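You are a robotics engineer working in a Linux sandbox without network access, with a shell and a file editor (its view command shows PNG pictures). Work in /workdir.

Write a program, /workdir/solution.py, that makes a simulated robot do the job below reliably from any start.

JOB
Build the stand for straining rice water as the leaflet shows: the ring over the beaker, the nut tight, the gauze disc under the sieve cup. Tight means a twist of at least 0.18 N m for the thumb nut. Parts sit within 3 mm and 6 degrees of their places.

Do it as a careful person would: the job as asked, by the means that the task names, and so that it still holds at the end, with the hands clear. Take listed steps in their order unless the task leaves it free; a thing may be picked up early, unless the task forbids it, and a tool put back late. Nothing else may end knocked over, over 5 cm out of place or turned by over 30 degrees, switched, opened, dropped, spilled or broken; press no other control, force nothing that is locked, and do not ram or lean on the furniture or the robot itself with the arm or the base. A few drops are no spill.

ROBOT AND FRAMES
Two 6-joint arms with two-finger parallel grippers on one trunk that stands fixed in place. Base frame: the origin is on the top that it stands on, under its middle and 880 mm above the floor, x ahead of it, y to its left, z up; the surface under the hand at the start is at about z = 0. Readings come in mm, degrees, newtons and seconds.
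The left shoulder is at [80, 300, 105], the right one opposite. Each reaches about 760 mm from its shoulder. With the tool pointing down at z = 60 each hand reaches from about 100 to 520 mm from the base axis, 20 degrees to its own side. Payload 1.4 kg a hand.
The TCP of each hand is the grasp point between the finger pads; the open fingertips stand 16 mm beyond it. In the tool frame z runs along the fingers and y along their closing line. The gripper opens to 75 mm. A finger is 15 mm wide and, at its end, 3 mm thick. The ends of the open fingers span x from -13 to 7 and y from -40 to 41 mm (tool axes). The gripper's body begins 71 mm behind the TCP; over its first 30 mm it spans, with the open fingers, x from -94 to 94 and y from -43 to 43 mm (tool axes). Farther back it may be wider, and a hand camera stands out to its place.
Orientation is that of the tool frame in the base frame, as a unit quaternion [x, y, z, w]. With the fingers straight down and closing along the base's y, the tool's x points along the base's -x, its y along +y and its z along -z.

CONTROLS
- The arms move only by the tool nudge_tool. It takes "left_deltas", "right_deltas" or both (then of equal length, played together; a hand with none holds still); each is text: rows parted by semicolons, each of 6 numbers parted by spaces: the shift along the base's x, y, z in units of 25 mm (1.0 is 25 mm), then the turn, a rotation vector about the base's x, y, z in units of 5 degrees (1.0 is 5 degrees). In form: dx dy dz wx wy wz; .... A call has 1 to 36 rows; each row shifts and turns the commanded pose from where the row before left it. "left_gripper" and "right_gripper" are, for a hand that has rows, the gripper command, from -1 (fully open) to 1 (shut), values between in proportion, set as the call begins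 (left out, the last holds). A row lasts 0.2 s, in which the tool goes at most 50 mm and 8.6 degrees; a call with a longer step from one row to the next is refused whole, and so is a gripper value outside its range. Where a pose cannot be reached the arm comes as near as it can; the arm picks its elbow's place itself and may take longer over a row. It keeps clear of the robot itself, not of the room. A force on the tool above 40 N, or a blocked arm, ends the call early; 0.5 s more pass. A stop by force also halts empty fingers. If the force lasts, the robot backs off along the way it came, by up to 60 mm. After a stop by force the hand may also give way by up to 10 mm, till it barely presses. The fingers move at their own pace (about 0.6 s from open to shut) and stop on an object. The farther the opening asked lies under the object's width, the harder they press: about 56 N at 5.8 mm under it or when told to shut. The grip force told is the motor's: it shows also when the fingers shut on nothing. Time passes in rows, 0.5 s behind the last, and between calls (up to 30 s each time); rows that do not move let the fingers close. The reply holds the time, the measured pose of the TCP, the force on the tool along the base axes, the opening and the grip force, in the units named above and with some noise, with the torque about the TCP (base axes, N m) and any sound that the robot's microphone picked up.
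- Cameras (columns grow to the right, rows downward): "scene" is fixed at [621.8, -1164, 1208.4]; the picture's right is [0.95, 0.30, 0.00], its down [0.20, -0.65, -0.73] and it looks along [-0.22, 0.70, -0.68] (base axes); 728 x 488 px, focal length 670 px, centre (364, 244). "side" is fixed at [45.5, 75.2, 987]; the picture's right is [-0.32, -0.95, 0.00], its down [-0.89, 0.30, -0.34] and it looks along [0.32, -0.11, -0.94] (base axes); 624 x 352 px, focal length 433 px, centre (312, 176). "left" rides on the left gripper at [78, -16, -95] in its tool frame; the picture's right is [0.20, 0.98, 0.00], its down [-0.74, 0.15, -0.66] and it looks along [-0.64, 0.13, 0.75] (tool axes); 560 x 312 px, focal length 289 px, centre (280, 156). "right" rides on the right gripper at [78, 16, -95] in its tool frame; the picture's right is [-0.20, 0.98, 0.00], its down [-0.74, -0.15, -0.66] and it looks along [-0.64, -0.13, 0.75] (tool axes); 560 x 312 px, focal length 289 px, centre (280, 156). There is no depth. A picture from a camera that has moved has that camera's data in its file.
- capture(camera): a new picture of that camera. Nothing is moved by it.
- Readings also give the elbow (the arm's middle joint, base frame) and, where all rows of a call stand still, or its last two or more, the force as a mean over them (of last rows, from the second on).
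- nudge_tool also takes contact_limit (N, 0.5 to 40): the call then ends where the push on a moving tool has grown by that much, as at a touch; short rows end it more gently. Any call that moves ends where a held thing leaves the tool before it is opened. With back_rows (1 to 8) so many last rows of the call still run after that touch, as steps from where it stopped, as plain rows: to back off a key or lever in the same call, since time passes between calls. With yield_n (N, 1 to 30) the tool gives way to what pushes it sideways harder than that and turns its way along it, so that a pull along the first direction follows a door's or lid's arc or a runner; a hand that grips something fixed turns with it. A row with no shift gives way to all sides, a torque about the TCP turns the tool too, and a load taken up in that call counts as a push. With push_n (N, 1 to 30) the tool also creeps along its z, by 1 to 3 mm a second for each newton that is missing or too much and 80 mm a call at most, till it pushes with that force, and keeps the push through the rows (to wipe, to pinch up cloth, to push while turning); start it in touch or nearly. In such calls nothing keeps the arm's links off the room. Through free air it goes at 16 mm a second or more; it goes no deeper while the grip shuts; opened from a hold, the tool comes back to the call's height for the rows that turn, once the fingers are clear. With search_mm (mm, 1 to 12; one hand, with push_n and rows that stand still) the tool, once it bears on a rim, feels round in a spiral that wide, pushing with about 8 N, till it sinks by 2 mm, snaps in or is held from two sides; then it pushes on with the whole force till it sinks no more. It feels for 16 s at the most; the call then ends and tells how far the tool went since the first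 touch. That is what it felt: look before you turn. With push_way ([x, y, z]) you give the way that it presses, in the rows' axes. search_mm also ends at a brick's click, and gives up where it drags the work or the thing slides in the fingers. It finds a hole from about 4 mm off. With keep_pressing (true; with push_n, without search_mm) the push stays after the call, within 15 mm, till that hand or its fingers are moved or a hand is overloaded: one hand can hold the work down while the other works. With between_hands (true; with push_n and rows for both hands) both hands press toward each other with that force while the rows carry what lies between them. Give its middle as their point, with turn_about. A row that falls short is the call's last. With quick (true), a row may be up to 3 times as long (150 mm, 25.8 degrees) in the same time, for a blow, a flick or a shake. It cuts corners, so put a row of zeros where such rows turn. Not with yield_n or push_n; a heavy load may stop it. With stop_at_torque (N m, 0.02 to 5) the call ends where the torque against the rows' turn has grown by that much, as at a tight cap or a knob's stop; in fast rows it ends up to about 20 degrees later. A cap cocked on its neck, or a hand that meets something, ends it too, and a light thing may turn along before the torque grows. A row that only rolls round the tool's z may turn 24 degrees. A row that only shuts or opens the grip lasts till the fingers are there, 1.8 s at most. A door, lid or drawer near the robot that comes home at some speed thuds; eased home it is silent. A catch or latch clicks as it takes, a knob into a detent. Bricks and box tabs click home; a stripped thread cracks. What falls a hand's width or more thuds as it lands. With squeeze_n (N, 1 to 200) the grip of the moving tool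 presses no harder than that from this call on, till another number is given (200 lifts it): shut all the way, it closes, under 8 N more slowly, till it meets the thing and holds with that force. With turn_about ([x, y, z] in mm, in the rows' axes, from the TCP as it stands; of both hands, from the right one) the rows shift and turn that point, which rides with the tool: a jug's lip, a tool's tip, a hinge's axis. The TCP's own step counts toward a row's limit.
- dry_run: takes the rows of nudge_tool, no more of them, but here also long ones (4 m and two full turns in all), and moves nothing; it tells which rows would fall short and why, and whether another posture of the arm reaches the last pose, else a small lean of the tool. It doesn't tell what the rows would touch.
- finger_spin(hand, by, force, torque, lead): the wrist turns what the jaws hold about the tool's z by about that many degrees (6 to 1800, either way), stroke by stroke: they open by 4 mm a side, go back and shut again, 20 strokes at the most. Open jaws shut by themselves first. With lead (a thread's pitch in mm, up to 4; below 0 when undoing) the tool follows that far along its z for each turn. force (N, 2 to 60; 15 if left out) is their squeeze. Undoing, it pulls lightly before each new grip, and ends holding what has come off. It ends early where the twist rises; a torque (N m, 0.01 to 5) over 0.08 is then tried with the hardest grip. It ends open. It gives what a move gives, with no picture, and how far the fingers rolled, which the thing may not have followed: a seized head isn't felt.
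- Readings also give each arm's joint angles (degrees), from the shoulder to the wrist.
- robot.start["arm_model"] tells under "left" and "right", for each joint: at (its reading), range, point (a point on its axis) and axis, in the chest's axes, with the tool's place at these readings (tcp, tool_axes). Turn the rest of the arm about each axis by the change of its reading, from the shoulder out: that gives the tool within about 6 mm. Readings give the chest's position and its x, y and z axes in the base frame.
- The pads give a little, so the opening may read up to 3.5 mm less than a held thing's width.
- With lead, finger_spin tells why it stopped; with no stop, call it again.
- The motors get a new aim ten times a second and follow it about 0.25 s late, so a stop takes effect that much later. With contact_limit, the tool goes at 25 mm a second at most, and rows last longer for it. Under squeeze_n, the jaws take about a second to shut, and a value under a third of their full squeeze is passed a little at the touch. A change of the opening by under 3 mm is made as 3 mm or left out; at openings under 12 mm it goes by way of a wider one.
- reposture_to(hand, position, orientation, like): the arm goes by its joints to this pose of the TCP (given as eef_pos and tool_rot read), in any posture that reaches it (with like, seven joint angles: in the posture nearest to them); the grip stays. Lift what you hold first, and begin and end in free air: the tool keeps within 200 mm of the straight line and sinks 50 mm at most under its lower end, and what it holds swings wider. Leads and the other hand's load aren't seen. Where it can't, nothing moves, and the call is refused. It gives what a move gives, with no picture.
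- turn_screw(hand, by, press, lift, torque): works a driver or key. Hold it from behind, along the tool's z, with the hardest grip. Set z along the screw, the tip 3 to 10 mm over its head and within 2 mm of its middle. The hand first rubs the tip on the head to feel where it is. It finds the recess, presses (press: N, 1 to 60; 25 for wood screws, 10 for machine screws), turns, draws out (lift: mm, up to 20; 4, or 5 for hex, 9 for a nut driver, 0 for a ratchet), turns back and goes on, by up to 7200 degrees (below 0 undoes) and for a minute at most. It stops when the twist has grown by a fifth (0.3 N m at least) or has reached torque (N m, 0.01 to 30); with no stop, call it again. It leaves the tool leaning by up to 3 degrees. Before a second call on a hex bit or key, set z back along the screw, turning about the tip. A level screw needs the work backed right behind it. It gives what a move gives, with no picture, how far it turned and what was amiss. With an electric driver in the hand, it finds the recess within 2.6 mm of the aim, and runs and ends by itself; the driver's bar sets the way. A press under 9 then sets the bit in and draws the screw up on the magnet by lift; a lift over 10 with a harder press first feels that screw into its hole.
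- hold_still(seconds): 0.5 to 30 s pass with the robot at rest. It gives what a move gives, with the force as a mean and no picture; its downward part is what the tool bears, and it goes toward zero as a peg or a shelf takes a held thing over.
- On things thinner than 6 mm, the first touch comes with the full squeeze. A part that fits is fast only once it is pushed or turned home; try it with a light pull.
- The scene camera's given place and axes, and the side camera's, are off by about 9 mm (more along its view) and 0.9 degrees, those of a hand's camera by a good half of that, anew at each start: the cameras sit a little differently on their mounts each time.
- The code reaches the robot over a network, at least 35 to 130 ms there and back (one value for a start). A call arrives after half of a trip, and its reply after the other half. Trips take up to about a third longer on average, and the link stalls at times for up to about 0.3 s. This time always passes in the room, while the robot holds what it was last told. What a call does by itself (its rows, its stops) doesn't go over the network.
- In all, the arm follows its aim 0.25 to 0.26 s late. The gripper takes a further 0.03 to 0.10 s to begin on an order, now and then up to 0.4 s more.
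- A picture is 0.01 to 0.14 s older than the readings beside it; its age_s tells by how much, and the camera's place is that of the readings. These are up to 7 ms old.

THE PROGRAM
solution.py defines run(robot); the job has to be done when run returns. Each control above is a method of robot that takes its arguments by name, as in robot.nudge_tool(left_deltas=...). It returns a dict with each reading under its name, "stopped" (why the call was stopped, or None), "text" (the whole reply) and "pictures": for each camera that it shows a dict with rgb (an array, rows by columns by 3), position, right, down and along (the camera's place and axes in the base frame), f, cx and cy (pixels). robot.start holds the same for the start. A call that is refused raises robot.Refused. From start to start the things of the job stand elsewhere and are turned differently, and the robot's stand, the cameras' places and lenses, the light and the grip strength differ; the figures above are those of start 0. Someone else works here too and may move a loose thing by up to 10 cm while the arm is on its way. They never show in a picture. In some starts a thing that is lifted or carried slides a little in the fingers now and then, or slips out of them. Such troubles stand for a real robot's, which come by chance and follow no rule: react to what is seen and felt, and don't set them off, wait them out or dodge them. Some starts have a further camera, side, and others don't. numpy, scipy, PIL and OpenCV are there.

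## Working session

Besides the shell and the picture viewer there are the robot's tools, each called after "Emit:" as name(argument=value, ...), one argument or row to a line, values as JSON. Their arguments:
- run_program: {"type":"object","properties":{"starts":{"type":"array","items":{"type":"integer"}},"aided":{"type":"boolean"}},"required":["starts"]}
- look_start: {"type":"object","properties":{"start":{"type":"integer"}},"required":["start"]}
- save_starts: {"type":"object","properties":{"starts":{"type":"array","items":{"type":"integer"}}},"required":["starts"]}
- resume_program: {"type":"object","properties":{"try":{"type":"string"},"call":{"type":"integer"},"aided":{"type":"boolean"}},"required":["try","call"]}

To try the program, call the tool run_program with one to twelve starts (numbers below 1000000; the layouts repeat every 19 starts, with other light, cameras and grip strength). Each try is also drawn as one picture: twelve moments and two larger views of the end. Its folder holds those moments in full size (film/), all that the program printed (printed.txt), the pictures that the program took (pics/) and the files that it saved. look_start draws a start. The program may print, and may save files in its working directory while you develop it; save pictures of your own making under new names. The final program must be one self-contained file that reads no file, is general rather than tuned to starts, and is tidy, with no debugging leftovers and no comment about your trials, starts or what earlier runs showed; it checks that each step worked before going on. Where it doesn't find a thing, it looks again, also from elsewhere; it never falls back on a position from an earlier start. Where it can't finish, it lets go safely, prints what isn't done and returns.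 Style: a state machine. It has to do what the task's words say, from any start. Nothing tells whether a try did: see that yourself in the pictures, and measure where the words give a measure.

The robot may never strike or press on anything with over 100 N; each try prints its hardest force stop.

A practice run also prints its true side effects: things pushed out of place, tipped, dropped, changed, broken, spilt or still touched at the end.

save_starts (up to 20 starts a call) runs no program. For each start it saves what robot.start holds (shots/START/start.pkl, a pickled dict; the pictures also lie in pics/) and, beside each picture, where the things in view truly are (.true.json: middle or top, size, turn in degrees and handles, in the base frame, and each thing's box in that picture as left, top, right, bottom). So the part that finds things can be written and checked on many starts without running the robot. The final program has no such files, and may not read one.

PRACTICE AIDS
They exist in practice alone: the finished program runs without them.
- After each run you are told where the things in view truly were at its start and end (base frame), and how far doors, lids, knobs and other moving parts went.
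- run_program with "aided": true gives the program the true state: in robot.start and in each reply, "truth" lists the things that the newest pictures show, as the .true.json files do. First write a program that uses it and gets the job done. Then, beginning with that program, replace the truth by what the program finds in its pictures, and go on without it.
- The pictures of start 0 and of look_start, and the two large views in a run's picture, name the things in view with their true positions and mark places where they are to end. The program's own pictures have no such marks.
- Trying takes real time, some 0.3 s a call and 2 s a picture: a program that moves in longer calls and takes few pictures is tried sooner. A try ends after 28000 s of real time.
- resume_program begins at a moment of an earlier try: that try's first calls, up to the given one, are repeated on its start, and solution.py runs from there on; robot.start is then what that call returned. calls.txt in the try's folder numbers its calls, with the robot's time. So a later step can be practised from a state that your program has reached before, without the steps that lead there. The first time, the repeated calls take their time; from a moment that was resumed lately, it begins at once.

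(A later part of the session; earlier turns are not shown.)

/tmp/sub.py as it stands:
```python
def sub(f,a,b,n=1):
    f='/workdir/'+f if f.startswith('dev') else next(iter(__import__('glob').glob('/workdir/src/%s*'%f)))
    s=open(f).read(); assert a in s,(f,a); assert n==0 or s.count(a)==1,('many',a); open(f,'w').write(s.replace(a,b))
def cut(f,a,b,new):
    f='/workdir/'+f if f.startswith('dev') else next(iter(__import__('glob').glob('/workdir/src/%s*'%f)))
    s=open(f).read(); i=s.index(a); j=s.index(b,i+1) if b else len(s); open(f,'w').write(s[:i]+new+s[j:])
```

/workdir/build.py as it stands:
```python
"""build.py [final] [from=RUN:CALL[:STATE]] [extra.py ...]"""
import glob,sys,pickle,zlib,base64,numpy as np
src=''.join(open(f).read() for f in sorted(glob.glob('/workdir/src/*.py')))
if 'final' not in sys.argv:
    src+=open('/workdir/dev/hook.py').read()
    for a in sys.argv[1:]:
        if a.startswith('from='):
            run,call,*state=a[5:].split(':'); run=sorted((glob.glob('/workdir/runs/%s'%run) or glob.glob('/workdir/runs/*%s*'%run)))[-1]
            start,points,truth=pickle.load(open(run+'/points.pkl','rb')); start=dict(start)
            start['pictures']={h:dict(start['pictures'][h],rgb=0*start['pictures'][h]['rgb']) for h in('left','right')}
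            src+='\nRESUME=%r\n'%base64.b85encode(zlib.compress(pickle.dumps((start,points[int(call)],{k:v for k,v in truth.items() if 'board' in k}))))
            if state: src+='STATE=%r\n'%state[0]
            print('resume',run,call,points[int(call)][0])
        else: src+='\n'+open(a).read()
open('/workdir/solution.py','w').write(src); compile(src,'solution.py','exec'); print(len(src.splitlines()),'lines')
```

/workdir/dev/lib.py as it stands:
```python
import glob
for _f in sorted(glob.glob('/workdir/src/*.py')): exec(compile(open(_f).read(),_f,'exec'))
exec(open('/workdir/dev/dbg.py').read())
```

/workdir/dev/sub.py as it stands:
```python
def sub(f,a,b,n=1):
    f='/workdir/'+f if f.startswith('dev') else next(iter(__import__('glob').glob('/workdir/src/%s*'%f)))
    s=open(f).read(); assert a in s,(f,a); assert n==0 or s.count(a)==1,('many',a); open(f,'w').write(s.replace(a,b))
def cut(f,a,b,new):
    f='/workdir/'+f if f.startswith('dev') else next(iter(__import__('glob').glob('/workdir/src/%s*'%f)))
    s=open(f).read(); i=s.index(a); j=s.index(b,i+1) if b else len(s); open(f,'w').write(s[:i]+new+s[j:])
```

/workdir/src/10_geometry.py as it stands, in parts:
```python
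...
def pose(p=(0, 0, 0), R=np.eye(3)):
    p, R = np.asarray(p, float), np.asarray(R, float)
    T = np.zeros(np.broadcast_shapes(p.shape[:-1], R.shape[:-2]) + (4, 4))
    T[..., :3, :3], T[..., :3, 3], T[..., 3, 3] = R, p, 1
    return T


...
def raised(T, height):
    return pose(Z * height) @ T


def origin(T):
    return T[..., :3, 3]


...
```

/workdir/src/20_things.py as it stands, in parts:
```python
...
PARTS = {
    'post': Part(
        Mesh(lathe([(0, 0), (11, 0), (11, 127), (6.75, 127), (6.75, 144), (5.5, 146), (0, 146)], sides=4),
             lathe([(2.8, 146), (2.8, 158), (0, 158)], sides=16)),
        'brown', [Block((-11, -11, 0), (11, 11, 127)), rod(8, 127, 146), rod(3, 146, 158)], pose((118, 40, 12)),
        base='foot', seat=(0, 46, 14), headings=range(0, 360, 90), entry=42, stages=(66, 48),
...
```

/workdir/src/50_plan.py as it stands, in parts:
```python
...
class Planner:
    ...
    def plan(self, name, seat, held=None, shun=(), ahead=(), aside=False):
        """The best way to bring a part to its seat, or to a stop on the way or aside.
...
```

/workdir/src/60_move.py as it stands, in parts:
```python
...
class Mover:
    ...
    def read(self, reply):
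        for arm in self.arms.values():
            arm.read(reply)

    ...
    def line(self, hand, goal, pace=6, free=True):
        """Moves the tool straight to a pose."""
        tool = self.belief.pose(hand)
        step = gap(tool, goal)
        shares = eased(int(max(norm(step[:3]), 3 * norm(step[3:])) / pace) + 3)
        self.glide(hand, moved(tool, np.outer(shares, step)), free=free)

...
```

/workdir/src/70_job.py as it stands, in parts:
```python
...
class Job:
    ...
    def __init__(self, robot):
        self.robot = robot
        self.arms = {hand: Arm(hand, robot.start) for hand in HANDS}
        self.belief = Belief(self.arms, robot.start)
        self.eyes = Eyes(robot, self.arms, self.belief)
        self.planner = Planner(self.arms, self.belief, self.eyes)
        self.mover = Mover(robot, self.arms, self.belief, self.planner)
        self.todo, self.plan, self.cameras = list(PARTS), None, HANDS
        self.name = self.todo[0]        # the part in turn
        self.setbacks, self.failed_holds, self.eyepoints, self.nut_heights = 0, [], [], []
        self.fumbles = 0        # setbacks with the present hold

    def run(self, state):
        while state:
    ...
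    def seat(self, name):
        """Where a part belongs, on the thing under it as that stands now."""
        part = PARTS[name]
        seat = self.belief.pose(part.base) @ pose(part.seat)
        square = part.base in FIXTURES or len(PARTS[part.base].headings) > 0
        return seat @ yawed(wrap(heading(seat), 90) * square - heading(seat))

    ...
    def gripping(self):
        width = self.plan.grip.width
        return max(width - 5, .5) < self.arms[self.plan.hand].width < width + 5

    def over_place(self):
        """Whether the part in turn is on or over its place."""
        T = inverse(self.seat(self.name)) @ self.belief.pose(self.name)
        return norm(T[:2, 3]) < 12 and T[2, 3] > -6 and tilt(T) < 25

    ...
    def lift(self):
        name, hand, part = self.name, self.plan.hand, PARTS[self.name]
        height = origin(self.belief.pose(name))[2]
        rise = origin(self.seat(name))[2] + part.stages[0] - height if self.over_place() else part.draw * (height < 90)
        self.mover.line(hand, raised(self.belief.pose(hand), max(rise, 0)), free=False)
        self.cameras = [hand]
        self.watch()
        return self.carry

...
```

```bash
cd /workdir && export OMP_NUM_THREADS=1 OPENBLAS_NUM_THREADS=1 && cat > /tmp/e.py <<'EOF'
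exec(open('/workdir/dev/sub.py').read())
sub('70',"""        name, hand, part = self.name, self.plan.hand, PARTS[self.name]
        height = origin(self.belief.pose(name))[2]
        rise = origin(self.seat(name))[2] + part.stages[0] - height if self.over_place() else part.draw * (height < 90)
        self.mover.line(hand, raised(self.belief.pose(hand), max(rise, 0)), free=False)
""","""        name, hand = self.name, self.plan.hand
        level = origin(self.seat(name))[2] + PARTS[name].stages[0] if self.over_place() else self.free_level
        rise = level - origin(self.belief.pose(name))[2]
        if rise > 4:
            self.mover.line(hand, raised(self.belief.pose(hand), rise), free=False)
""")
sub('70',"""        self.fumbles = 0
        if not self.gripping():
""","""        self.fumbles, self.free_level = 0, origin(belief.pose(name))[2] + PARTS[name].draw
        if not self.gripping():
""")
sub('70',"""        self.fumbles = 0        # setbacks with the present hold
""","""        self.fumbles = 0        # setbacks with the present hold
        self.free_level = 0     # the height at which the held part is clear of where it lay
""")
EOF
python3 /tmp/e.py && python3 build.py && cat dev/plantest.py && time python3 dev/plantest.py 4 11 2>&1 | tail -30; cat S L
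```

```text
2358 lines
exec(open('dev/lib.py').read())
import json,os
N={'square post':('post',79),'filter cone':('cone',46),'sieve lid':('lid',15.5),'thumb nut':('nut',8),'gauze disc':('disc',9),'ring arm':('ring',10),'sieve cup':('cup',17),'measuring beaker':('beaker',42.5)}
def truth(s):
    t={}
    for c in('side','left','right','scene'):
        try: t.update({x['name']:x for x in json.load(open('shots/%d/pics/000_%s.true.json'%(s,c)))['things']})
        except FileNotFoundError: pass
    return t
def make(s):
    st=pickle.load(open('shots/%d/start.pkl'%s,'rb')); t={**truth(s+19),**truth(s)}
    class R: start=st
    j=Job(R); b=np.array(t['strainer parts board']['centre'])*[1,1,0]; j.belief.reset('base',pose(-b),np.ones(6))
    for k,(n,dz) in N.items():
        if PARTS[n].home is not None: T=PARTS[n].home
        else:
            x=t[k]; c=np.array(x['centre'])-b; R_=turn(x['yaw']*Z*(n=='cup'))
            if x['tilt']>60: R_=turn({4:183,15:179,18:16}[s]*Z)@PARTS[n].rests[1]
            elif x['tilt']>5: R_=turn(-x['tilt']*Y)
            T=pose(c-R_@PARTS[n].mesh.centre,R_)
        j.belief.reset(n,T,np.ones(6))
    for h in HANDS: j.eyes.views[h]=View(st['pictures'][h])
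    return j,b
def put(j,h,q): j.arms[h].reading=q.copy(); j.arms[h].command=q.copy()
def bear(T): return np.arctan2(-T[1,0]+T[1,2]*0,-T[0,0])/RAD
def show(j,p,n):
    T=j.belief.pose(n)@p.hold; g=j.goal()@p.hold
    return '%s %s%d:%d>%d'%(n[:4],p.hand[0],tilt(p.hold@pose(R=np.diag([-1,1,-1.]))).round(),bear(T).round(),bear(g).round())
def trial(j,verbose=True):
    out=[]; tries=0
    while j.todo:
        for h,sd in zip(HANDS,(1,-1)): put(j,h,j.planner.resting(h))
        n=j.name='nut' if j.shut_in('nut') and tries<3 else j.todo[0]; part=PARTS[n]
        try:
            tries+=1
            if tries>4: raise Setback
            p=j.plan=j.planner.plan(n,j.seat(n),None,(),j.ahead(n)); g=j.goal(); o=show(j,p,n)
            if p.stop is not None:
                out.append(o+' STOP%s t%d'%(origin(g)[:2].round(),tilt(g))); j.belief.reset(n,g,np.ones(6)); continue
            out.append(o)
        except Setback: g=j.seat(n)@yawed(part.headings[0] if len(part.headings) else 0); out.append(n+' NONE')
        j.belief.reset(n,g,np.ones(6)); j.todo.remove(n); tries=0
        if os.environ.get('UPTO')==n: break
    return out
if __name__=='__main__':
  for s in map(int,sys.argv[1:]) if sys.argv[1:] else range(19):
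    j,b=make(s); t0=time.time(); out=trial(j)
    print(s,b[:2],' | '.join(out),'%.0fs'%(time.time()-t0))
4 [385.  -5.] post l35:0>0 | beak r75:3>45 STOP[-70. 160.] t88 | beak l45:-121>0 | ring l35:0>0 | nut r20:30>30 STOP[-100.  120.] t0 | nut r35:60>60 | cone l45:-30>-45 | disc r30:45>45 | cup l30:-60>-120 STOP[-80. 130.] t0 | cup r35:60>30 | lid l45:-60>-60 30s
11 [385.  95.] post l25:0>0 | beak r35:60>60 | ring r25:0>0 STOP[ 100. -100.] t0 | ring l30:0>0 | nut l30:-60>-45 | cone l35:-30>-30 | disc l30:-75>-45 | cup l40:30>-60 | lid l35:-45>-45 17s
#!/usr/bin/env python3
"""S RUN: one-screen digest of each start of a run"""
import glob,sys,re
for d in sorted(glob.glob('/workdir/runs/%s_*'%sys.argv[1])):
    print('#',d.split('/')[-1], ' | '.join(l.strip()[:110] for l in open(d+'/printed.txt')))
    try: lines=open(d+'/log.txt').read().splitlines()
    except: continue
    out=[]
    for l in lines:
        l=re.sub(r' +',' ',l.strip()).replace('[ ','[').replace(' ]',']')
        m=re.match(r'(\d+) DONE (\w+) (\[.*?\])',l)
        if m: out.append('%s %s%s'%(m[1],m[2],m[3].replace('. ',' ').replace('.]',']')))
        elif re.match(r'\d+ == (recover|seek|set_down|abandon)',l): out.append(l.split(' [')[0].replace('== ','').upper())
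        elif 'SOUND' in l or 'REFUSED' in l or ('STOPPED' in l and 'torque grew' not in l): out.append(l[:120])
    print('  ','; '.join(out))
#!/bin/bash
# L RUN FROM TO [width]: compact log
d=$(ls -d /workdir/runs/$1 2>/dev/null || ls -d /workdir/runs/*$1* | tail -1)
awk -v a=${2:-0} -v b=${3:-99999} '$1>=a && $1<=b' $d/log.txt | sed 's/  */ /g; s/\[ /[/g; s/ \]/]/g; s/\. / /g; s/\.\]/]/g; s/-0\([] ]\)/0\1/g; s/np.float64//g' | cut -c1-${4:-170}
real	0m47.995s
user	0m45.445s
sys	0m1.254s
```

Emit:
run_program(
  starts=[37,2,9,18,20,22,44,26,35],
  aided=true,
)

```text
start 37: the program ran to its end; ended at 1056 s after 343 calls; force stops 0; side effects: none; picture: runs/027_start37/film.png
truly, at the start (base frame, mm): square post middle [503.0, -15.0, 91.0], turned -90.0 degrees; measuring beaker middle [252.0, 114.0, 55.0], turned -30.0 degrees; ring arm middle [285.0, -55.0, 30.0], turned -90.0 degrees; filter cone middle [490.0, 100.0, 60.0], turned -90.0 degrees; gauze disc middle [368.0, 113.0, 21.0], turned -155.0 degrees; sieve cup middle [415.0, -207.0, 29.0], turned 0.0 degrees; sieve lid middle [276.0, -214.0, 28.0], turned -178.0 degrees; thumb nut middle [546.0, -66.0, 14.0], turned 106.0 degrees; saucepan middle [353.0, -371.0, 42.0], turned -175.0 degrees; kitchen scale middle [290.0, 265.0, 9.0], turned -88.0 degrees; kitchen scale tare button middle [206.0, 207.0, 19.0], slid to -0.0 (shut 0.0, open 2.0); plastic jar middle [455.0, 438.0, 309.0], turned -90.0 degrees; stand foot middle [405.0, -55.0, 40.0], turned -90.0 degrees; strainer parts board middle [385.0, -55.0, 35.0], turned -90.0 degrees; jar lid middle [455.0, 438.0, 372.0], turned -90.0 degrees; steel bowl middle [325.0, -615.0, 26.0], turned -90.0 degrees
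truly, at the end (base frame, mm): square post middle [405.0, -10.0, 105.0], turned -90.0 degrees; measuring beaker middle [405.0, -83.0, 69.0], turned -34.0 degrees; ring arm middle [405.0, -60.0, 162.0], turned -90.0 degrees; filter cone middle [490.0, 100.0, 60.0], turned -90.0 degrees; gauze disc middle [368.0, 113.0, 21.0], turned -155.0 degrees; sieve cup middle [415.0, -207.0, 29.0], turned 0.0 degrees; sieve lid middle [276.0, -214.0, 28.0], turned -178.0 degrees; thumb nut middle [546.0, -66.0, 14.0], turned 106.0 degrees; kitchen scale tare button middle [206.0, 207.0, 19.0], slid to -0.0 (shut 0.0, open 2.0); kitchen scale middle [290.0, 265.0, 9.0], turned -88.0 degrees; saucepan middle [353.0, -371.0, 42.0], turned -175.0 degrees; plastic jar middle [455.0, 438.0, 309.0], turned -90.0 degrees; jar lid middle [455.0, 438.0, 372.0], turned -90.0 degrees; steel bowl middle [325.0, -615.0, 26.0], turned -90.0 degrees; stand foot middle [405.0, -55.0, 40.0], turned -90.0 degrees; strainer parts board middle [385.0, -55.0, 35.0], turned -90.0 degrees
truly, parts that move: kitchen scale tare button slides from 0 (shut) to 2 (open) mm: -0 at the start, -0 to -0 on the way, -0 at the end
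post: slid in the fingers
nut: no way to grip and place it
nut: not found
nut: not found
Not done: nut, cone, disc, cup, lid
calls 344 pictures 79 cpu 416

start 2: the program ran to its end; ended at 1484 s after 842 calls; force stops 0; side effects: none; picture: runs/027_start2/film.png
truly, at the start (base frame, mm): square post middle [453.0, -15.0, 91.0], turned -90.0 degrees; measuring beaker middle [242.0, 79.0, 55.0], turned 61.0 degrees; ring arm middle [235.0, -55.0, 30.0], turned -90.0 degrees; filter cone middle [440.0, 100.0, 60.0], turned -90.0 degrees; gauze disc middle [332.0, 100.0, 21.0], turned -90.0 degrees; sieve cup middle [365.0, -207.0, 29.0], turned 0.0 degrees; sieve lid middle [212.0, -202.0, 28.0], turned 7.0 degrees; thumb nut middle [480.0, -155.0, 20.0], turned 62.0 degrees; saucepan middle [303.0, -371.0, 42.0], turned -175.0 degrees; kitchen scale middle [240.0, 265.0, 9.0], turned -88.0 degrees; kitchen scale tare button middle [156.0, 207.0, 19.0], slid to -0.0 (shut 0.0, open 2.0); stand foot middle [355.0, -55.0, 40.0], turned -90.0 degrees; strainer parts board middle [335.0, -55.0, 35.0], turned -90.0 degrees; strainer leaflet middle [616.0, -80.0, 133.0], turned -91.0 degrees; funnel middle [565.0, -600.0, 41.0], turned -50.0 degrees; steel bowl middle [275.0, -615.0, 26.0], turned -90.0 degrees
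truly, at the end (base frame, mm): square post middle [355.0, -9.0, 105.0], turned -90.0 degrees; measuring beaker middle [354.0, -83.0, 69.0], turned 58.0 degrees; ring arm middle [355.0, -60.0, 162.0], turned -90.0 degrees; filter cone middle [354.0, -85.0, 152.0], turned -88.0 degrees; gauze disc middle [354.0, -84.0, 174.0], turned -95.0 degrees; sieve cup middle [354.0, -107.0, 203.0], turned -90.0 degrees; sieve lid middle [223.0, -207.0, 28.0], turned 10.0 degrees; thumb nut middle [355.0, -10.0, 181.0], turned 63.0 degrees; kitchen scale middle [240.0, 265.0, 9.0], turned -88.0 degrees; kitchen scale tare button middle [156.0, 207.0, 19.0], slid to -0.0 (shut 0.0, open 2.0); saucepan middle [303.0, -371.0, 42.0], turned -175.0 degrees; stand foot middle [355.0, -55.0, 40.0], turned -90.0 degrees; strainer parts board middle [335.0, -55.0, 35.0], turned -90.0 degrees; steel bowl middle [275.0, -615.0, 26.0], turned -90.0 degrees
truly, parts that move: kitchen scale tare button slides from 0 (shut) to 2 (open) mm: -0 at the start, -0 to -0 on the way, -0 at the end; top drawer unit drawer slides from 0 (shut) to 475 (open) mm: 0 at the start, 0 to 0 on the way, 0 at the end
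disc: stopped in row 13 (right hand): the held thing left the tool; the commanded pose is now the measured one
lid: stopped in row 7 (left hand): the held thing left the tool; the commanded pose is now the measured one
lid: not found
lid: not found
Not done: lid
calls 843 pictures 161 cpu 201

start 9: the program ran to its end; ended at 311 s after 150 calls; force stops 0; side effects: none; picture: runs/027_start9/film.png
truly, at the start (base frame, mm): square post middle [453.0, 35.0, 91.0], turned -90.0 degrees; measuring beaker middle [194.0, 144.0, 55.0], turned -18.0 degrees; ring arm middle [235.0, -5.0, 30.0], turned -90.0 degrees; filter cone middle [440.0, 150.0, 60.0], turned -90.0 degrees; gauze disc middle [332.0, 150.0, 21.0], turned -90.0 degrees; sieve cup middle [365.0, -157.0, 29.0], turned 0.0 degrees; sieve lid middle [179.0, -134.0, 26.0], turned -93.0 degrees; thumb nut middle [460.0, -78.0, 20.0], turned 14.0 degrees; saucepan middle [303.0, -321.0, 42.0], turned -175.0 degrees; kitchen scale middle [240.0, 315.0, 9.0], turned -88.0 degrees; kitchen scale tare button middle [156.0, 257.0, 19.0], slid to -0.0 (shut 0.0, open 2.0); plastic jar middle [405.0, 488.0, 309.0], turned -90.0 degrees; stand foot middle [355.0, -5.0, 40.0], turned -90.0 degrees; funnel middle [565.0, -550.0, 41.0], turned -50.0 degrees; steel bowl middle [275.0, -565.0, 26.0], turned -90.0 degrees; strainer parts board middle [335.0, -5.0, 35.0], turned -90.0 degrees
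truly, at the end (base frame, mm): square post middle [355.0, 41.0, 105.0], turned -90.0 degrees; measuring beaker middle [355.0, -34.0, 69.0], turned -19.0 degrees; ring arm middle [272.0, 88.0, 26.0], turned -97.0 degrees; filter cone middle [440.0, 150.0, 60.0], turned -90.0 degrees; gauze disc middle [332.0, 150.0, 21.0], turned -90.0 degrees; sieve cup middle [365.0, -157.0, 29.0], turned 0.0 degrees; sieve lid middle [178.0, -134.0, 26.0], turned -93.0 degrees; thumb nut middle [460.0, -78.0, 20.0], turned 14.0 degrees; kitchen scale tare button middle [156.0, 257.0, 19.0], slid to -0.0 (shut 0.0, open 2.0); kitchen scale middle [240.0, 315.0, 9.0], turned -88.0 degrees; saucepan middle [303.0, -321.0, 42.0], turned -175.0 degrees; plastic jar middle [405.0, 488.0, 309.0], turned -90.0 degrees; jar lid middle [405.0, 488.0, 372.0], turned -90.0 degrees; stand foot middle [355.0, -5.0, 40.0], turned -90.0 degrees; strainer parts board middle [335.0, -5.0, 35.0], turned -90.0 degrees; steel bowl middle [275.0, -565.0, 26.0], turned -90.0 degrees
truly, parts that move: kitchen scale tare button slides from 0 (shut) to 2 (open) mm: -0 at the start, -0 to -0 on the way, -0 at the end
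ring: stopped in row 15 (right hand): the held thing left the tool; the commanded pose is now the measured one
ring: not found
ring: not found
Not done: ring, nut, cone, disc, cup, lid
calls 151 pictures 35 cpu 86

start 18: the program ran to its end; ended at 1152 s after 696 calls; force stops 0; side effects: none; picture: runs/027_start18/film.png
truly, at the start (base frame, mm): square post middle [503.0, -15.0, 91.0], turned -90.0 degrees; measuring beaker middle [252.0, 114.0, 55.0], turned -30.0 degrees; ring arm middle [285.0, -55.0, 30.0], turned -90.0 degrees; filter cone middle [490.0, 100.0, 60.0], turned -90.0 degrees; gauze disc middle [368.0, 113.0, 21.0], turned -155.0 degrees; sieve cup middle [415.0, -207.0, 29.0], turned 0.0 degrees; sieve lid middle [276.0, -214.0, 28.0], turned -178.0 degrees; thumb nut middle [546.0, -66.0, 14.0], turned 106.0 degrees; saucepan middle [353.0, -371.0, 42.0], turned -175.0 degrees; kitchen scale middle [290.0, 265.0, 9.0], turned -88.0 degrees; kitchen scale tare button middle [206.0, 207.0, 19.0], slid to -0.0 (shut 0.0, open 2.0); plastic jar middle [455.0, 438.0, 309.0], turned -90.0 degrees; stand foot middle [405.0, -55.0, 40.0], turned -90.0 degrees; strainer parts board middle [385.0, -55.0, 35.0], turned -90.0 degrees; jar lid middle [455.0, 438.0, 372.0], turned -90.0 degrees; steel bowl middle [325.0, -615.0, 26.0], turned -90.0 degrees
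truly, at the end (base frame, mm): square post middle [406.0, -10.0, 105.0], turned -90.0 degrees; measuring beaker middle [405.0, -83.0, 69.0], turned -30.0 degrees; ring arm middle [405.0, -60.0, 162.0], turned -91.0 degrees; filter cone middle [404.0, -85.0, 152.0], turned -106.0 degrees; gauze disc middle [405.0, -86.0, 174.0], turned -158.0 degrees; sieve cup middle [404.0, -108.0, 203.0], turned -94.0 degrees; sieve lid middle [405.0, -86.0, 229.0], turned 177.0 degrees; thumb nut middle [406.0, -11.0, 181.0], turned 117.0 degrees; kitchen scale tare button middle [206.0, 207.0, 19.0], slid to -0.0 (shut 0.0, open 2.0); kitchen scale middle [290.0, 265.0, 9.0], turned -88.0 degrees; saucepan middle [353.0, -371.0, 42.0], turned -175.0 degrees; plastic jar middle [455.0, 438.0, 309.0], turned -90.0 degrees; steel bowl middle [325.0, -615.0, 26.0], turned -90.0 degrees; jar lid middle [455.0, 438.0, 372.0], turned -90.0 degrees; top drawer unit drawer middle [152.0, -575.0, -125.0], slid to 0.0 (shut 0.0, open 475.0); stand foot middle [405.0, -55.0, 40.0], turned -90.0 degrees
truly, parts that move: kitchen scale tare button slides from 0 (shut) to 2 (open) mm: -0 at the start, -0 to -0 on the way, -0 at the end; top drawer unit drawer slides from 0 (shut) to 475 (open) mm: 0 at the start, 0 to 0 on the way, 0 at the end
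Not done: cup
calls 697 pictures 132 cpu 146

start 20: the program ran to its end; ended at 1169 s after 678 calls; force stops 0; side effects: none; picture: runs/027_start20/film.png
truly, at the start (base frame, mm): square post middle [503.0, 35.0, 91.0], turned -90.0 degrees; measuring beaker middle [260.0, 171.0, 55.0], turned 144.0 degrees; ring arm middle [285.0, -5.0, 30.0], turned -90.0 degrees; filter cone middle [490.0, 150.0, 60.0], turned -90.0 degrees; gauze disc middle [360.0, 173.0, 21.0], turned -50.0 degrees; sieve cup middle [415.0, -157.0, 29.0], turned 0.0 degrees; sieve lid middle [255.0, -144.0, 28.0], turned 18.0 degrees; thumb nut middle [527.0, -127.0, 20.0], turned 135.0 degrees; saucepan middle [353.0, -321.0, 42.0], turned -175.0 degrees; kitchen scale middle [290.0, 315.0, 9.0], turned -88.0 degrees; kitchen scale tare button middle [206.0, 257.0, 19.0], slid to -0.0 (shut 0.0, open 2.0); plastic jar middle [455.0, 488.0, 309.0], turned -90.0 degrees; steel bowl middle [325.0, -565.0, 26.0], turned -90.0 degrees; stand foot middle [405.0, -5.0, 40.0], turned -90.0 degrees; strainer parts board middle [385.0, -5.0, 35.0], turned -90.0 degrees; jar lid middle [455.0, 488.0, 372.0], turned -90.0 degrees
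truly, at the end (base frame, mm): square post middle [406.0, 41.0, 105.0], turned -90.0 degrees; measuring beaker middle [405.0, -33.0, 69.0], turned 141.0 degrees; ring arm middle [406.0, -10.0, 162.0], turned -91.0 degrees; filter cone middle [405.0, -33.0, 152.0], turned -103.0 degrees; gauze disc middle [405.0, -33.0, 174.0], turned -47.0 degrees; sieve cup middle [406.0, -56.0, 203.0], turned -89.0 degrees; sieve lid middle [406.0, -35.0, 229.0], turned 35.0 degrees; thumb nut middle [406.0, 40.0, 181.0], turned 153.0 degrees; kitchen scale tare button middle [206.0, 257.0, 19.0], slid to -0.0 (shut 0.0, open 2.0); kitchen scale middle [290.0, 315.0, 9.0], turned -88.0 degrees; saucepan middle [353.0, -321.0, 42.0], turned -175.0 degrees; steel bowl middle [325.0, -565.0, 26.0], turned -90.0 degrees; plastic jar middle [455.0, 488.0, 309.0], turned -90.0 degrees; jar lid middle [455.0, 488.0, 372.0], turned -90.0 degrees; strainer middle [303.0, -722.0, 20.0], turned -170.0 degrees; stand foot middle [405.0, -5.0, 40.0], turned -90.0 degrees
truly, parts that move: kitchen scale tare button slides from 0 (shut) to 2 (open) mm: -0 at the start, -0 to -0 on the way, -0 at the end
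The stand is built.
calls 679 pictures 129 cpu 132

start 22: the program ran to its end; ended at 1281 s after 720 calls; force stops 0; side effects: none; picture: runs/027_start22/film.png
truly, at the start (base frame, mm): square post middle [503.0, 35.0, 91.0], turned -90.0 degrees; measuring beaker middle [262.0, 125.0, 55.0], turned 94.0 degrees; ring arm middle [285.0, -5.0, 30.0], turned -90.0 degrees; filter cone middle [490.0, 150.0, 60.0], turned -90.0 degrees; gauze disc middle [373.0, 131.0, 21.0], turned -153.0 degrees; sieve cup middle [415.0, -157.0, 29.0], turned 0.0 degrees; sieve lid middle [222.0, -155.0, 24.0], turned 170.0 degrees; thumb nut middle [378.0, 204.0, 20.0], turned 176.0 degrees; saucepan middle [353.0, -321.0, 42.0], turned -175.0 degrees; kitchen scale middle [290.0, 315.0, 9.0], turned -88.0 degrees; kitchen scale tare button middle [206.0, 257.0, 19.0], slid to -0.0 (shut 0.0, open 2.0); plastic jar middle [455.0, 488.0, 309.0], turned -90.0 degrees; steel bowl middle [325.0, -565.0, 26.0], turned -90.0 degrees; stand foot middle [405.0, -5.0, 40.0], turned -90.0 degrees; strainer parts board middle [385.0, -5.0, 35.0], turned -90.0 degrees; jar lid middle [455.0, 488.0, 372.0], turned -90.0 degrees
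truly, at the end (base frame, mm): square post middle [405.0, 40.0, 105.0], turned -90.0 degrees; measuring beaker middle [404.0, -33.0, 69.0], turned 94.0 degrees; ring arm middle [405.0, -10.0, 162.0], turned -91.0 degrees; filter cone middle [404.0, -34.0, 152.0], turned -103.0 degrees; gauze disc middle [404.0, -34.0, 174.0], turned -138.0 degrees; sieve cup middle [405.0, -57.0, 203.0], turned -89.0 degrees; sieve lid middle [405.0, -35.0, 229.0], turned -143.0 degrees; thumb nut middle [405.0, 39.0, 181.0], turned 168.0 degrees; kitchen scale tare button middle [206.0, 257.0, 19.0], slid to -0.0 (shut 0.0, open 2.0); kitchen scale middle [290.0, 315.0, 9.0], turned -88.0 degrees; saucepan middle [353.0, -321.0, 42.0], turned -175.0 degrees; steel bowl middle [325.0, -565.0, 26.0], turned -90.0 degrees; plastic jar middle [455.0, 488.0, 309.0], turned -90.0 degrees; jar lid middle [455.0, 488.0, 372.0], turned -90.0 degrees; stand foot middle [405.0, -5.0, 40.0], turned -90.0 degrees; strainer parts board middle [385.0, -5.0, 35.0], turned -90.0 degrees
truly, parts that move: kitchen scale tare button slides from 0 (shut) to 2 (open) mm: -0 at the start, -0 to -0 on the way, -0 at the end
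disc: stopped in row 9 (right hand): the held thing left the tool; the commanded pose is now the measured one
cup: out of the right arm's reach
The stand is built.
calls 721 pictures 144 cpu 173

start 44: the program ran to its end; ended at 1294 s after 733 calls; force stops 0; side effects: none; picture: runs/027_start44/film.png
truly, at the start (base frame, mm): square post middle [503.0, 35.0, 91.0], turned -90.0 degrees; measuring beaker middle [260.0, 138.0, 55.0], turned 158.0 degrees; ring arm middle [285.0, -5.0, 30.0], turned -90.0 degrees; filter cone middle [490.0, 150.0, 60.0], turned -90.0 degrees; gauze disc middle [386.0, 133.0, 21.0], turned -54.0 degrees; sieve cup middle [415.0, -157.0, 29.0], turned 0.0 degrees; sieve lid middle [285.0, -157.0, 28.0], turned -90.0 degrees; thumb nut middle [524.0, -59.0, 20.0], turned -45.0 degrees; saucepan middle [353.0, -321.0, 42.0], turned -175.0 degrees; kitchen scale middle [290.0, 315.0, 9.0], turned -88.0 degrees; kitchen scale tare button middle [206.0, 257.0, 19.0], slid to -0.0 (shut 0.0, open 2.0); plastic jar middle [455.0, 488.0, 309.0], turned -90.0 degrees; steel bowl middle [325.0, -565.0, 26.0], turned -90.0 degrees; stand foot middle [405.0, -5.0, 40.0], turned -90.0 degrees; strainer parts board middle [385.0, -5.0, 35.0], turned -90.0 degrees; strainer leaflet middle [664.0, 85.0, 133.0], turned -92.0 degrees
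truly, at the end (base frame, mm): square post middle [405.0, 41.0, 105.0], turned -90.0 degrees; measuring beaker middle [406.0, -33.0, 69.0], turned 157.0 degrees; ring arm middle [404.0, -10.0, 162.0], turned -92.0 degrees; filter cone middle [403.0, -35.0, 152.0], turned -105.0 degrees; gauze disc middle [403.0, -35.0, 174.0], turned -55.0 degrees; sieve cup middle [403.0, -58.0, 203.0], turned -90.0 degrees; sieve lid middle [403.0, -35.0, 229.0], turned -90.0 degrees; thumb nut middle [405.0, 40.0, 181.0], turned -59.0 degrees; kitchen scale tare button middle [206.0, 257.0, 19.0], slid to -0.0 (shut 0.0, open 2.0); kitchen scale middle [290.0, 315.0, 9.0], turned -88.0 degrees; saucepan middle [353.0, -321.0, 42.0], turned -175.0 degrees; steel bowl middle [325.0, -565.0, 26.0], turned -90.0 degrees; plastic jar middle [455.0, 488.0, 309.0], turned -90.0 degrees; jar lid middle [455.0, 488.0, 372.0], turned -90.0 degrees; top drawer unit drawer middle [152.0, -525.0, -125.0], slid to 0.0 (shut 0.0, open 475.0); stand foot middle [405.0, -5.0, 40.0], turned -90.0 degrees
truly, parts that move: kitchen scale tare button slides from 0 (shut) to 2 (open) mm: -0 at the start, -0 to -0 on the way, -0 at the end; top drawer unit drawer slides from 0 (shut) to 475 (open) mm: 0 at the start, 0 to 0 on the way, 0 at the end
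The stand is built.
calls 734 pictures 138 cpu 154

start 26: the program ran to its end; ended at 1174 s after 656 calls; force stops 0; side effects: none; picture: runs/027_start26/film.png
truly, at the start (base frame, mm): square post middle [453.0, -15.0, 91.0], turned -90.0 degrees; measuring beaker middle [195.0, 102.0, 55.0], turned 70.0 degrees; ring arm middle [235.0, -55.0, 30.0], turned -90.0 degrees; filter cone middle [440.0, 100.0, 60.0], turned -90.0 degrees; gauze disc middle [328.0, 135.0, 21.0], turned 88.0 degrees; sieve cup middle [365.0, -207.0, 29.0], turned 0.0 degrees; sieve lid middle [235.0, -207.0, 28.0], turned -90.0 degrees; thumb nut middle [460.0, -187.0, 20.0], turned 90.0 degrees; saucepan middle [303.0, -371.0, 42.0], turned -175.0 degrees; kitchen scale middle [240.0, 265.0, 9.0], turned -88.0 degrees; kitchen scale tare button middle [156.0, 207.0, 19.0], slid to -0.0 (shut 0.0, open 2.0); stand foot middle [355.0, -55.0, 40.0], turned -90.0 degrees; strainer parts board middle [335.0, -55.0, 35.0], turned -90.0 degrees; plastic jar middle [405.0, 438.0, 309.0], turned -90.0 degrees; strainer leaflet middle [631.0, 49.0, 133.0], turned -88.0 degrees; jar lid middle [405.0, 438.0, 372.0], turned -90.0 degrees
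truly, at the end (base frame, mm): square post middle [356.0, -9.0, 105.0], turned -90.0 degrees; measuring beaker middle [355.0, -83.0, 69.0], turned 70.0 degrees; ring arm middle [355.0, -59.0, 162.0], turned -90.0 degrees; filter cone middle [355.0, -83.0, 152.0], turned -90.0 degrees; gauze disc middle [354.0, -83.0, 174.0], turned 58.0 degrees; sieve cup middle [355.0, -107.0, 203.0], turned -89.0 degrees; sieve lid middle [355.0, -85.0, 229.0], turned -89.0 degrees; thumb nut middle [356.0, -10.0, 181.0], turned 104.0 degrees; kitchen scale middle [240.0, 265.0, 9.0], turned -88.0 degrees; kitchen scale tare button middle [156.0, 207.0, 19.0], slid to -0.0 (shut 0.0, open 2.0); saucepan middle [303.0, -371.0, 42.0], turned -175.0 degrees; plastic jar middle [405.0, 438.0, 309.0], turned -90.0 degrees; steel bowl middle [275.0, -615.0, 26.0], turned -90.0 degrees; jar lid middle [405.0, 438.0, 372.0], turned -90.0 degrees; stand foot middle [355.0, -55.0, 40.0], turned -90.0 degrees; strainer parts board middle [335.0, -55.0, 35.0], turned -90.0 degrees
truly, parts that move: kitchen scale tare button slides from 0 (shut) to 2 (open) mm: -0 at the start, -0 to -0 on the way, -0 at the end
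The stand is built.
calls 657 pictures 122 cpu 144

start 35: the program ran to its end; ended at 1306 s after 744 calls; force stops 0; side effects: none; picture: runs/027_start35/film.png
truly, at the start (base frame, mm): square post middle [503.0, 35.0, 91.0], turned -90.0 degrees; measuring beaker middle [246.0, 172.0, 55.0], turned 112.0 degrees; ring arm middle [285.0, -5.0, 30.0], turned -90.0 degrees; filter cone middle [490.0, 150.0, 60.0], turned -90.0 degrees; gauze disc middle [367.0, 195.0, 21.0], turned 116.0 degrees; sieve cup middle [415.0, -157.0, 29.0], turned 0.0 degrees; sieve lid middle [255.0, -146.0, 28.0], turned -45.0 degrees; thumb nut middle [484.0, -7.0, 20.0], turned 75.0 degrees; saucepan middle [353.0, -321.0, 42.0], turned -175.0 degrees; kitchen scale middle [290.0, 315.0, 9.0], turned -88.0 degrees; kitchen scale tare button middle [206.0, 257.0, 19.0], slid to -0.0 (shut 0.0, open 2.0); plastic jar middle [455.0, 488.0, 309.0], turned -90.0 degrees; steel bowl middle [325.0, -565.0, 26.0], turned -90.0 degrees; stand foot middle [405.0, -5.0, 40.0], turned -90.0 degrees; strainer parts board middle [385.0, -5.0, 35.0], turned -90.0 degrees; jar lid middle [455.0, 488.0, 372.0], turned -90.0 degrees
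truly, at the end (base frame, mm): square post middle [405.0, 41.0, 105.0], turned -90.0 degrees; measuring beaker middle [404.0, -33.0, 69.0], turned 112.0 degrees; ring arm middle [405.0, -10.0, 162.0], turned -91.0 degrees; filter cone middle [405.0, -35.0, 152.0], turned -105.0 degrees; gauze disc middle [404.0, -34.0, 174.0], turned 87.0 degrees; sieve cup middle [405.0, -57.0, 203.0], turned -90.0 degrees; sieve lid middle [405.0, -34.0, 229.0], turned -44.0 degrees; thumb nut middle [406.0, 40.0, 181.0], turned 55.0 degrees; kitchen scale tare button middle [206.0, 257.0, 19.0], slid to -0.0 (shut 0.0, open 2.0); kitchen scale middle [290.0, 315.0, 9.0], turned -88.0 degrees; saucepan middle [353.0, -321.0, 42.0], turned -175.0 degrees; steel bowl middle [325.0, -565.0, 26.0], turned -90.0 degrees; plastic jar middle [455.0, 488.0, 309.0], turned -90.0 degrees; jar lid middle [455.0, 488.0, 372.0], turned -90.0 degrees; top drawer unit drawer middle [152.0, -525.0, -125.0], slid to 0.0 (shut 0.0, open 475.0); stand foot middle [405.0, -5.0, 40.0], turned -90.0 degrees
truly, parts that move: kitchen scale tare button slides from 0 (shut) to 2 (open) mm: -0 at the start, -0 to -0 on the way, -0 at the end; top drawer unit drawer slides from 0 (shut) to 475 (open) mm: 0 at the start, 0 to 0 on the way, 0 at the end
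post: slid in the fingers
The stand is built.
calls 745 pictures 144 cpu 155
```

```bash
cd /workdir && ./S 027; ./L 027_start37 180 400 200 | tail -70
```

```text
# 027_start18 Not done: cup | calls 697 pictures 132 cpu 146
   52 post[0.1 0.4 0.2 1.1]; 81 SET_DOWN; 136 beaker[0.1 0.5 0.1 0]; 192 ring[0.2 0 1.1 0.7]; 444 nut[0.1 0.9 0.2 0]; 497 cone[0.2 0.1 0.3 0]; 550 disc[1.4 0.4 0.7 0]; 575 SET_DOWN; 631 cup[1.3 0.1 0.1 3.8]; 682 lid[0.4 0.5 0.1 0]
# 027_start2 disc: stopped in row 13 (right hand): the held thing left the tool; the commanded pose is now the measured one | lid: stopped in row 7 (left hand): the held thing left the tool; the commanded pose is now the measured one | lid: not found | lid: not found | Not done: lid | calls 843 pictures 161 cpu 201
   4 SEEK; 55 post[0.2 0.3 0 0.6]; 99 beaker[0.8 0.5 0.2 0]; 239 ring[0.3 0.2 1.3 0.3]; 517 nut[0.6 0.6 0.3 0]; 567 cone[0.5 0.1 0.5 0]; 591 STOPPED stopped in row 13 (right hand): the held thing left the tool; the commanded pose is now the measured one; 591 SOUND heard: thud; 592 RECOVER; 595 SEEK; 660 disc[1.1 0.7 0.9 0]; 684 SET_DOWN; 737 cup[1.3 0.2 0.4 0.1]; 759 STOPPED stopped in row 7 (left hand): the held thing left the tool; the commanded pose is now the measured one; 760 RECOVER; 764 SEEK; 803 RECOVER; 803 SEEK; 838 ABANDON
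# 027_start20 The stand is built. | calls 679 pictures 129 cpu 132
   51 post[0.2 0.1 0.1 1.4]; 99 beaker[0.9 0.6 0.2 0]; 150 ring[0.2 0.3 1.5 1.2]; 435 nut[0.2 0.5 0.5 0]; 489 cone[0.1 0.1 0.4 0]; 540 disc[0.9 0.2 1.2 0]; 563 SET_DOWN; 613 cup[1.8 0.9 0.2 0.6]; 664 lid[0.3 0.6 0.4 0]
# 027_start22 disc: stopped in row 9 (right hand): the held thing left the tool; the commanded pose is now the measured one | cup: out of the right arm's reach | The stand is built. | calls 721 pictures 144 cpu 173
   49 post[0.3 0.1 0.3 0]; 92 beaker[1 0.5 0.2 0]; 169 ring[0.2 0 1.2 0.3]; 414 nut[0.2 0.5 0.2 0]; 464 cone[0.4 0.3 0.4 0]; 487 STOPPED stopped in row 9 (right hand): the held thing left the tool; the commanded pose is now the measured one; 488 RECOVER; 492 SEEK; 563 disc[0.6 1.2 0.5 0]; 570 RECOVER; 587 SET_DOWN; 653 cup[1.6 0.1 0.7 0.1]; 706 lid[0.3 0.5 0.3 0]
# 027_start26 The stand is built. | calls 657 pictures 122 cpu 144
   51 post[0.4 0.1 0.2 0.5]; 100 beaker[0.9 0.4 0.2 0]; 165 ring[0.3 0.3 1.3 1.2]; 406 nut[0.1 0.3 0.7 0]; 452 cone[1.7 0.9 0.3 0]; 513 disc[1.8 0.5 0.9 0]; 536 SET_DOWN; 591 cup[1.2 0.1 0.2 0.6]; 644 lid[0.5 0.6 0.2 0]
# 027_start35 post: slid in the fingers | The stand is built. | calls 745 pictures 144 cpu 155
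   26 RECOVER; 55 post[0.5 0 0.1 0]; 77 SET_DOWN; 130 beaker[1.2 0.4 0.4 0]; 180 ring[0.1 0.3 1.4 0.8]; 474 nut[0.3 0.5 0.2 0]; 524 cone[0.8 0 0.5 0]; 583 disc[0.8 0.3 1.2 0]; 614 SET_DOWN; 674 cup[2.6 0.6 1 0.1]; 730 lid[1.2 0.4 0.5 0]
# 027_start37 post: slid in the fingers | nut: no way to grip and place it | nut: not found | nut: not found | Not done: nut, cone, disc, cup, lid | calls 344 pictures 79 cpu 416
   28 RECOVER; 58 post[0.5 0.3 0.2 0]; 102 beaker[0.4 0.4 0.2 0]; 157 ring[0.2 0 1.1 0.8]; 167 RECOVER; 167 SEEK; 263 RECOVER; 263 SEEK; 339 ABANDON
# 027_start44 The stand is built. | calls 734 pictures 138 cpu 154
   47 post[0.7 0.2 0.1 0.1]; 98 beaker[1.3 0.5 0.1 0]; 151 ring[1.8 0.2 2 0.5]; 177 SET_DOWN; 484 nut[0.6 0.8 0.3 0]; 537 cone[0.2 0.1 0.4 0]; 588 disc[0.8 0.9 1.4 0]; 614 SET_DOWN; 673 cup[0.3 0.1 0.1 0.1]; 719 lid[1.3 0.2 0.4 0]
# 027_start9 ring: stopped in row 15 (right hand): the held thing left the tool; the commanded pose is now the measured one | ring: not found | ring: not found | Not done: ring, nut, cone, disc, cup, lid | calls 151 pictures 35 cpu 86
   4 SEEK; 65 post[0.3 0.1 0.2 0.9]; 110 beaker[0.7 0.4 0.4 0]; 133 STOPPED stopped in row 15 (right hand): the held thing left the tool; the commanded pose is now the measured one; 133 SOUND heard: thud; 134 RECOVER; 138 SEEK; 146 RECOVER; 146 SEEK; 146 ABANDON
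273 look r None None | fix=0.49
273 search nut False | nut=0.05(0.2) nut=0.07(0.2) nut=0.04(0.1) nut=0.04(0.1) nut=0.07(0.2) nut=0.07(0.2)
273 search nut False | nut=0.05(0.2) nut=0.05(0.2) nut=0.04(0.1) nut=0.04(0.1) nut=0.04(0.1) nut=0.05(0.2)
273 route r 3 to [-187 -328 202] [-30 -32 110 78 90 0]
275 route l 2 to [-234 18 151] [74 13 83 69 85 -16]
278 look l None None | fix=0.45 cup=0.55 cup=0.55
278 search nut False | nut=0.07(0.2) nut=0.08(0.1) nut=0.12(0.4) nut=0.08(0.0) nut=0.03(0.1) nut=0.05(0.1)
278 search nut False | nut=0.24(0.0) nut=0.07(0.2) nut=0.15(0.0) nut=0.17(0.0) nut=0.11(0.4) nut=0.20(0.0)
278 route l 2 to [-175 312 202] [15 -32 110 78 90 0]
280 route r 2 to [-25 -124 146] [21 12 85 81 75 -83]
283 look r None None | fix=0.47
283 search nut True [153.8 -12.7 13.8 -12.2 89.4 12.2] TRUE [161 -11 14] t90 y106.0 err [0.5 0.5 -0.2] t90 | nut=0.51(1.7) nut=0.40(1.3) nut=0.49(1.6) nut=0.40(1.3) nut=0.41(1.4) nut=0.39(1.3)
283 route r 2 to [-187 -328 202] [-30 -32 110 78 90 0]
285 search nut False | nut=0.00(0.0) nut=0.00(0.0) nut=0.00(0.0) nut=0.00(0.0) nut=0.00(0.0) nut=0.00(0.0)
285 route l 2 to [-55 118 151] [40 19 76 76 78 -49]
288 look l None None | fix=0.44
288 search nut True [152.6 -12.4 13.8 -10 89.6 10] TRUE [161 -11 14] t90 y106.0 err [-0.6 0.3 -0.2] t90 | nut=0.35(1.2) nut=0.44(1.5) nut=0.30(1.0) nut=0.32(1.1) nut=0.41(1.4) nut=0.29(1.0)
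288 route l 2 to [-175 312 202] [15 -32 110 78 90 0]
290 search nut False | nut=0.00(0.0) nut=0.00(0.0) nut=0.00(0.0) nut=0.00(0.0) nut=0.00(0.0) nut=0.00(0.0)
290 route r 2 to [0 -175 146] [12 11 87 69 82 -32]
293 look r None None | fix=0.47
293 search nut True [172.9 -9.8 13.8 123.4 8 -123.4] TRUE [161 -11 14] t90 y106.0 err [4 0.1 -0.2] t90 | nut=0.45(1.5) nut=0.42(1.4) nut=0.40(1.3) nut=0.33(1.1) nut=0.43(1.4) nut=0.26(0.9)
293 route r 2 to [-187 -328 202] [-30 -32 110 78 90 0]
295 search nut False | nut=0.00(0.0) nut=0.00(0.0) nut=0.00(0.0) nut=0.00(0.0) nut=0.00(0.0) nut=0.00(0.0)
295 route l 2 to [-43 57 228] [50 17 65 69 109 30]
298 look l None None | fix=0.55
298 search nut True [175.6 -9.4 13.8 118.5 17.1 -118.5] TRUE [161 -11 14] t90 y106.0 err [6.9 -0.7 -0.2] t90 | nut=0.40(1.3) nut=0.32(1.1) nut=0.34(1.1) nut=0.33(1.1) nut=0.31(1.0) nut=0.36(1.2)
298 route l 2 to [-175 312 202] [15 -32 110 78 90 0]
300 search nut False | nut=0.00(0.0) nut=0.00(0.0) nut=0.00(0.0) nut=0.00(0.0) nut=0.00(0.0) nut=0.00(0.0)
300 route r 3 to [-20 -11 221] [33 8 78 62 75 -22]
303 look r None None | fix=0.60
303 search nut False | nut=0.25(0.8) nut=0.61(0.0) nut=0.76(0.0) nut=0.80(0.0) nut=0.78(0.0) nut=0.16(0.5)
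303 search nut True [152.6 -12.8 13.9 -12.7 89.3 12.7] TRUE [161 -11 14] t90 y106.0 err [-0.7 0.4 -0.1] t90 | nut=0.41(1.4) nut=0.39(1.3) nut=0.42(1.4) nut=0.42(1.4) nut=0.41(1.4) nut=0.40(1.3)
303 route r 3 to [-187 -328 202] [-30 -32 110 78 90 0]
305 search nut False | nut=0.00(0.0) nut=0.00(0.0) nut=0.00(0.0) nut=0.00(0.0) nut=0.00(0.0) nut=0.00(0.0)
305 route l 3 to [-314 183 151] [83 -25 117 76 99 37]
308 look l None None | fix=0.41
308 search nut False | nut=0.24(0.0) nut=0.28(0.0) nut=0.00(0.0) nut=0.00(0.0) nut=0.00(0.0) nut=0.23(0.8)
308 search nut True [173.3 -6.4 13.8 113.6 24.9 -113.6] TRUE [161 -11 14] t90 y106.0 err [5 1.3 -0.2] t90 | nut=0.42(1.4) nut=0.43(1.4) nut=0.38(1.3) nut=0.41(1.4) nut=0.42(1.4) nut=0.46(1.5)
308 route l 3 to [-175 312 202] [15 -32 110 78 90 0]
310 search nut False | nut=0.00(0.0) nut=0.00(0.0) nut=0.00(0.0) nut=0.00(0.0) nut=0.00(0.0) nut=0.00(0.0)
310 route r 2 to [-145 10 146] [54 9 89 80 75 -81]
314 look r None None | fix=0.63
314 search nut False | nut=0.00(0.0)
314 search nut True [161 -12.2 21 -147.3 40.3 -15.4] TRUE [161 -11 14] t90 y106.0 err [2.4 1.9 0] t151 | nut=0.34(1.1) nut=0.45(1.5) nut=0.46(1.5) nut=0.56(0.0) nut=0.72(0.0) nut=0.57(0.0)
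314 route r 2 to [-187 -328 202] [-30 -32 110 78 90 0]
317 search nut False | nut=0.00(0.0) nut=0.00(0.0) nut=0.00(0.0) nut=0.00(0.0) nut=0.00(0.0) nut=0.00(0.0)
317 route l 3 to [-220 186 151] [56 -18 113 72 96 25]
320 look l None None | fix=0.45
320 search nut True [183.7 -14.2 13.8 112 27.3 -112] TRUE [161 -11 14] t90 y106.0 err [15.6 -6.9 -0.2] t90 | nut=0.00(0.0) nut=0.14(0.5) nut=0.05(0.1) nut=0.00(0.0) nut=0.37(0.0) nut=0.06(0.1)
320 route l 3 to [-175 312 202] [15 -32 110 78 90 0]
322 search nut False | nut=0.00(0.0) nut=0.00(0.0) nut=0.00(0.0) nut=0.00(0.0) nut=0.00(0.0) nut=0.00(0.0)
322 route r 4 to [-95 16 146] [48 16 81 75 77 -56]
326 look r None None | fix=0.56
326 search nut False | nut=0.12(0.0)
326 search nut True [172.9 -6.9 21 130.5 79.7 -66.7] TRUE [161 -11 14] t90 y106.0 err [7.8 -0.3 1.8] t131 | nut=0.00(0.0) nut=0.00(0.0) nut=0.00(0.0) nut=0.00(0.0) nut=0.00(0.0) nut=0.00(0.0)
326 route r 4 to [-187 -328 202] [-30 -32 110 78 90 0]
329 search nut False | nut=0.00(0.0) nut=0.00(0.0) nut=0.00(0.0) nut=0.00(0.0) nut=0.00(0.0) nut=0.00(0.0)
329 route l 3 to [38 155 151] [28 33 56 79 82 -31]
332 look l None None | fix=0.41
332 search nut True [173.6 -10.3 13.7 120.5 13.5 -120.5] TRUE [161 -11 14] t90 y106.0 err [4.8 -1 -0.3] t90 | nut=0.32(1.1) nut=0.33(1.1) nut=0.23(0.8) nut=0.31(1.0) nut=0.27(0.9) nut=0.26(0.9)
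332 route l 3 to [-175 312 202] [15 -32 110 78 90 0]
334 search nut False | nut=0.00(0.0) nut=0.00(0.0) nut=0.00(0.0) nut=0.00(0.0) nut=0.00(0.0) nut=0.00(0.0)
334 route l 2 to [49 138 145] [19 29 68 78 76 109]
337 look l None None | fix=0.49
337 search nut False | nut=0.00(0.0)
337 search nut False | nut=0.28(0.0) nut=0.24(0.0) nut=0.21(0.0) nut=0.27(0.0) nut=0.00(0.0) nut=0.24(0.0)
337 route l 2 to [-174 312 202] [15 -32 110 78 90 0]
339 == abandon ['nut'] t=1051.7
343 == report ['nut'] t=1056.2
```

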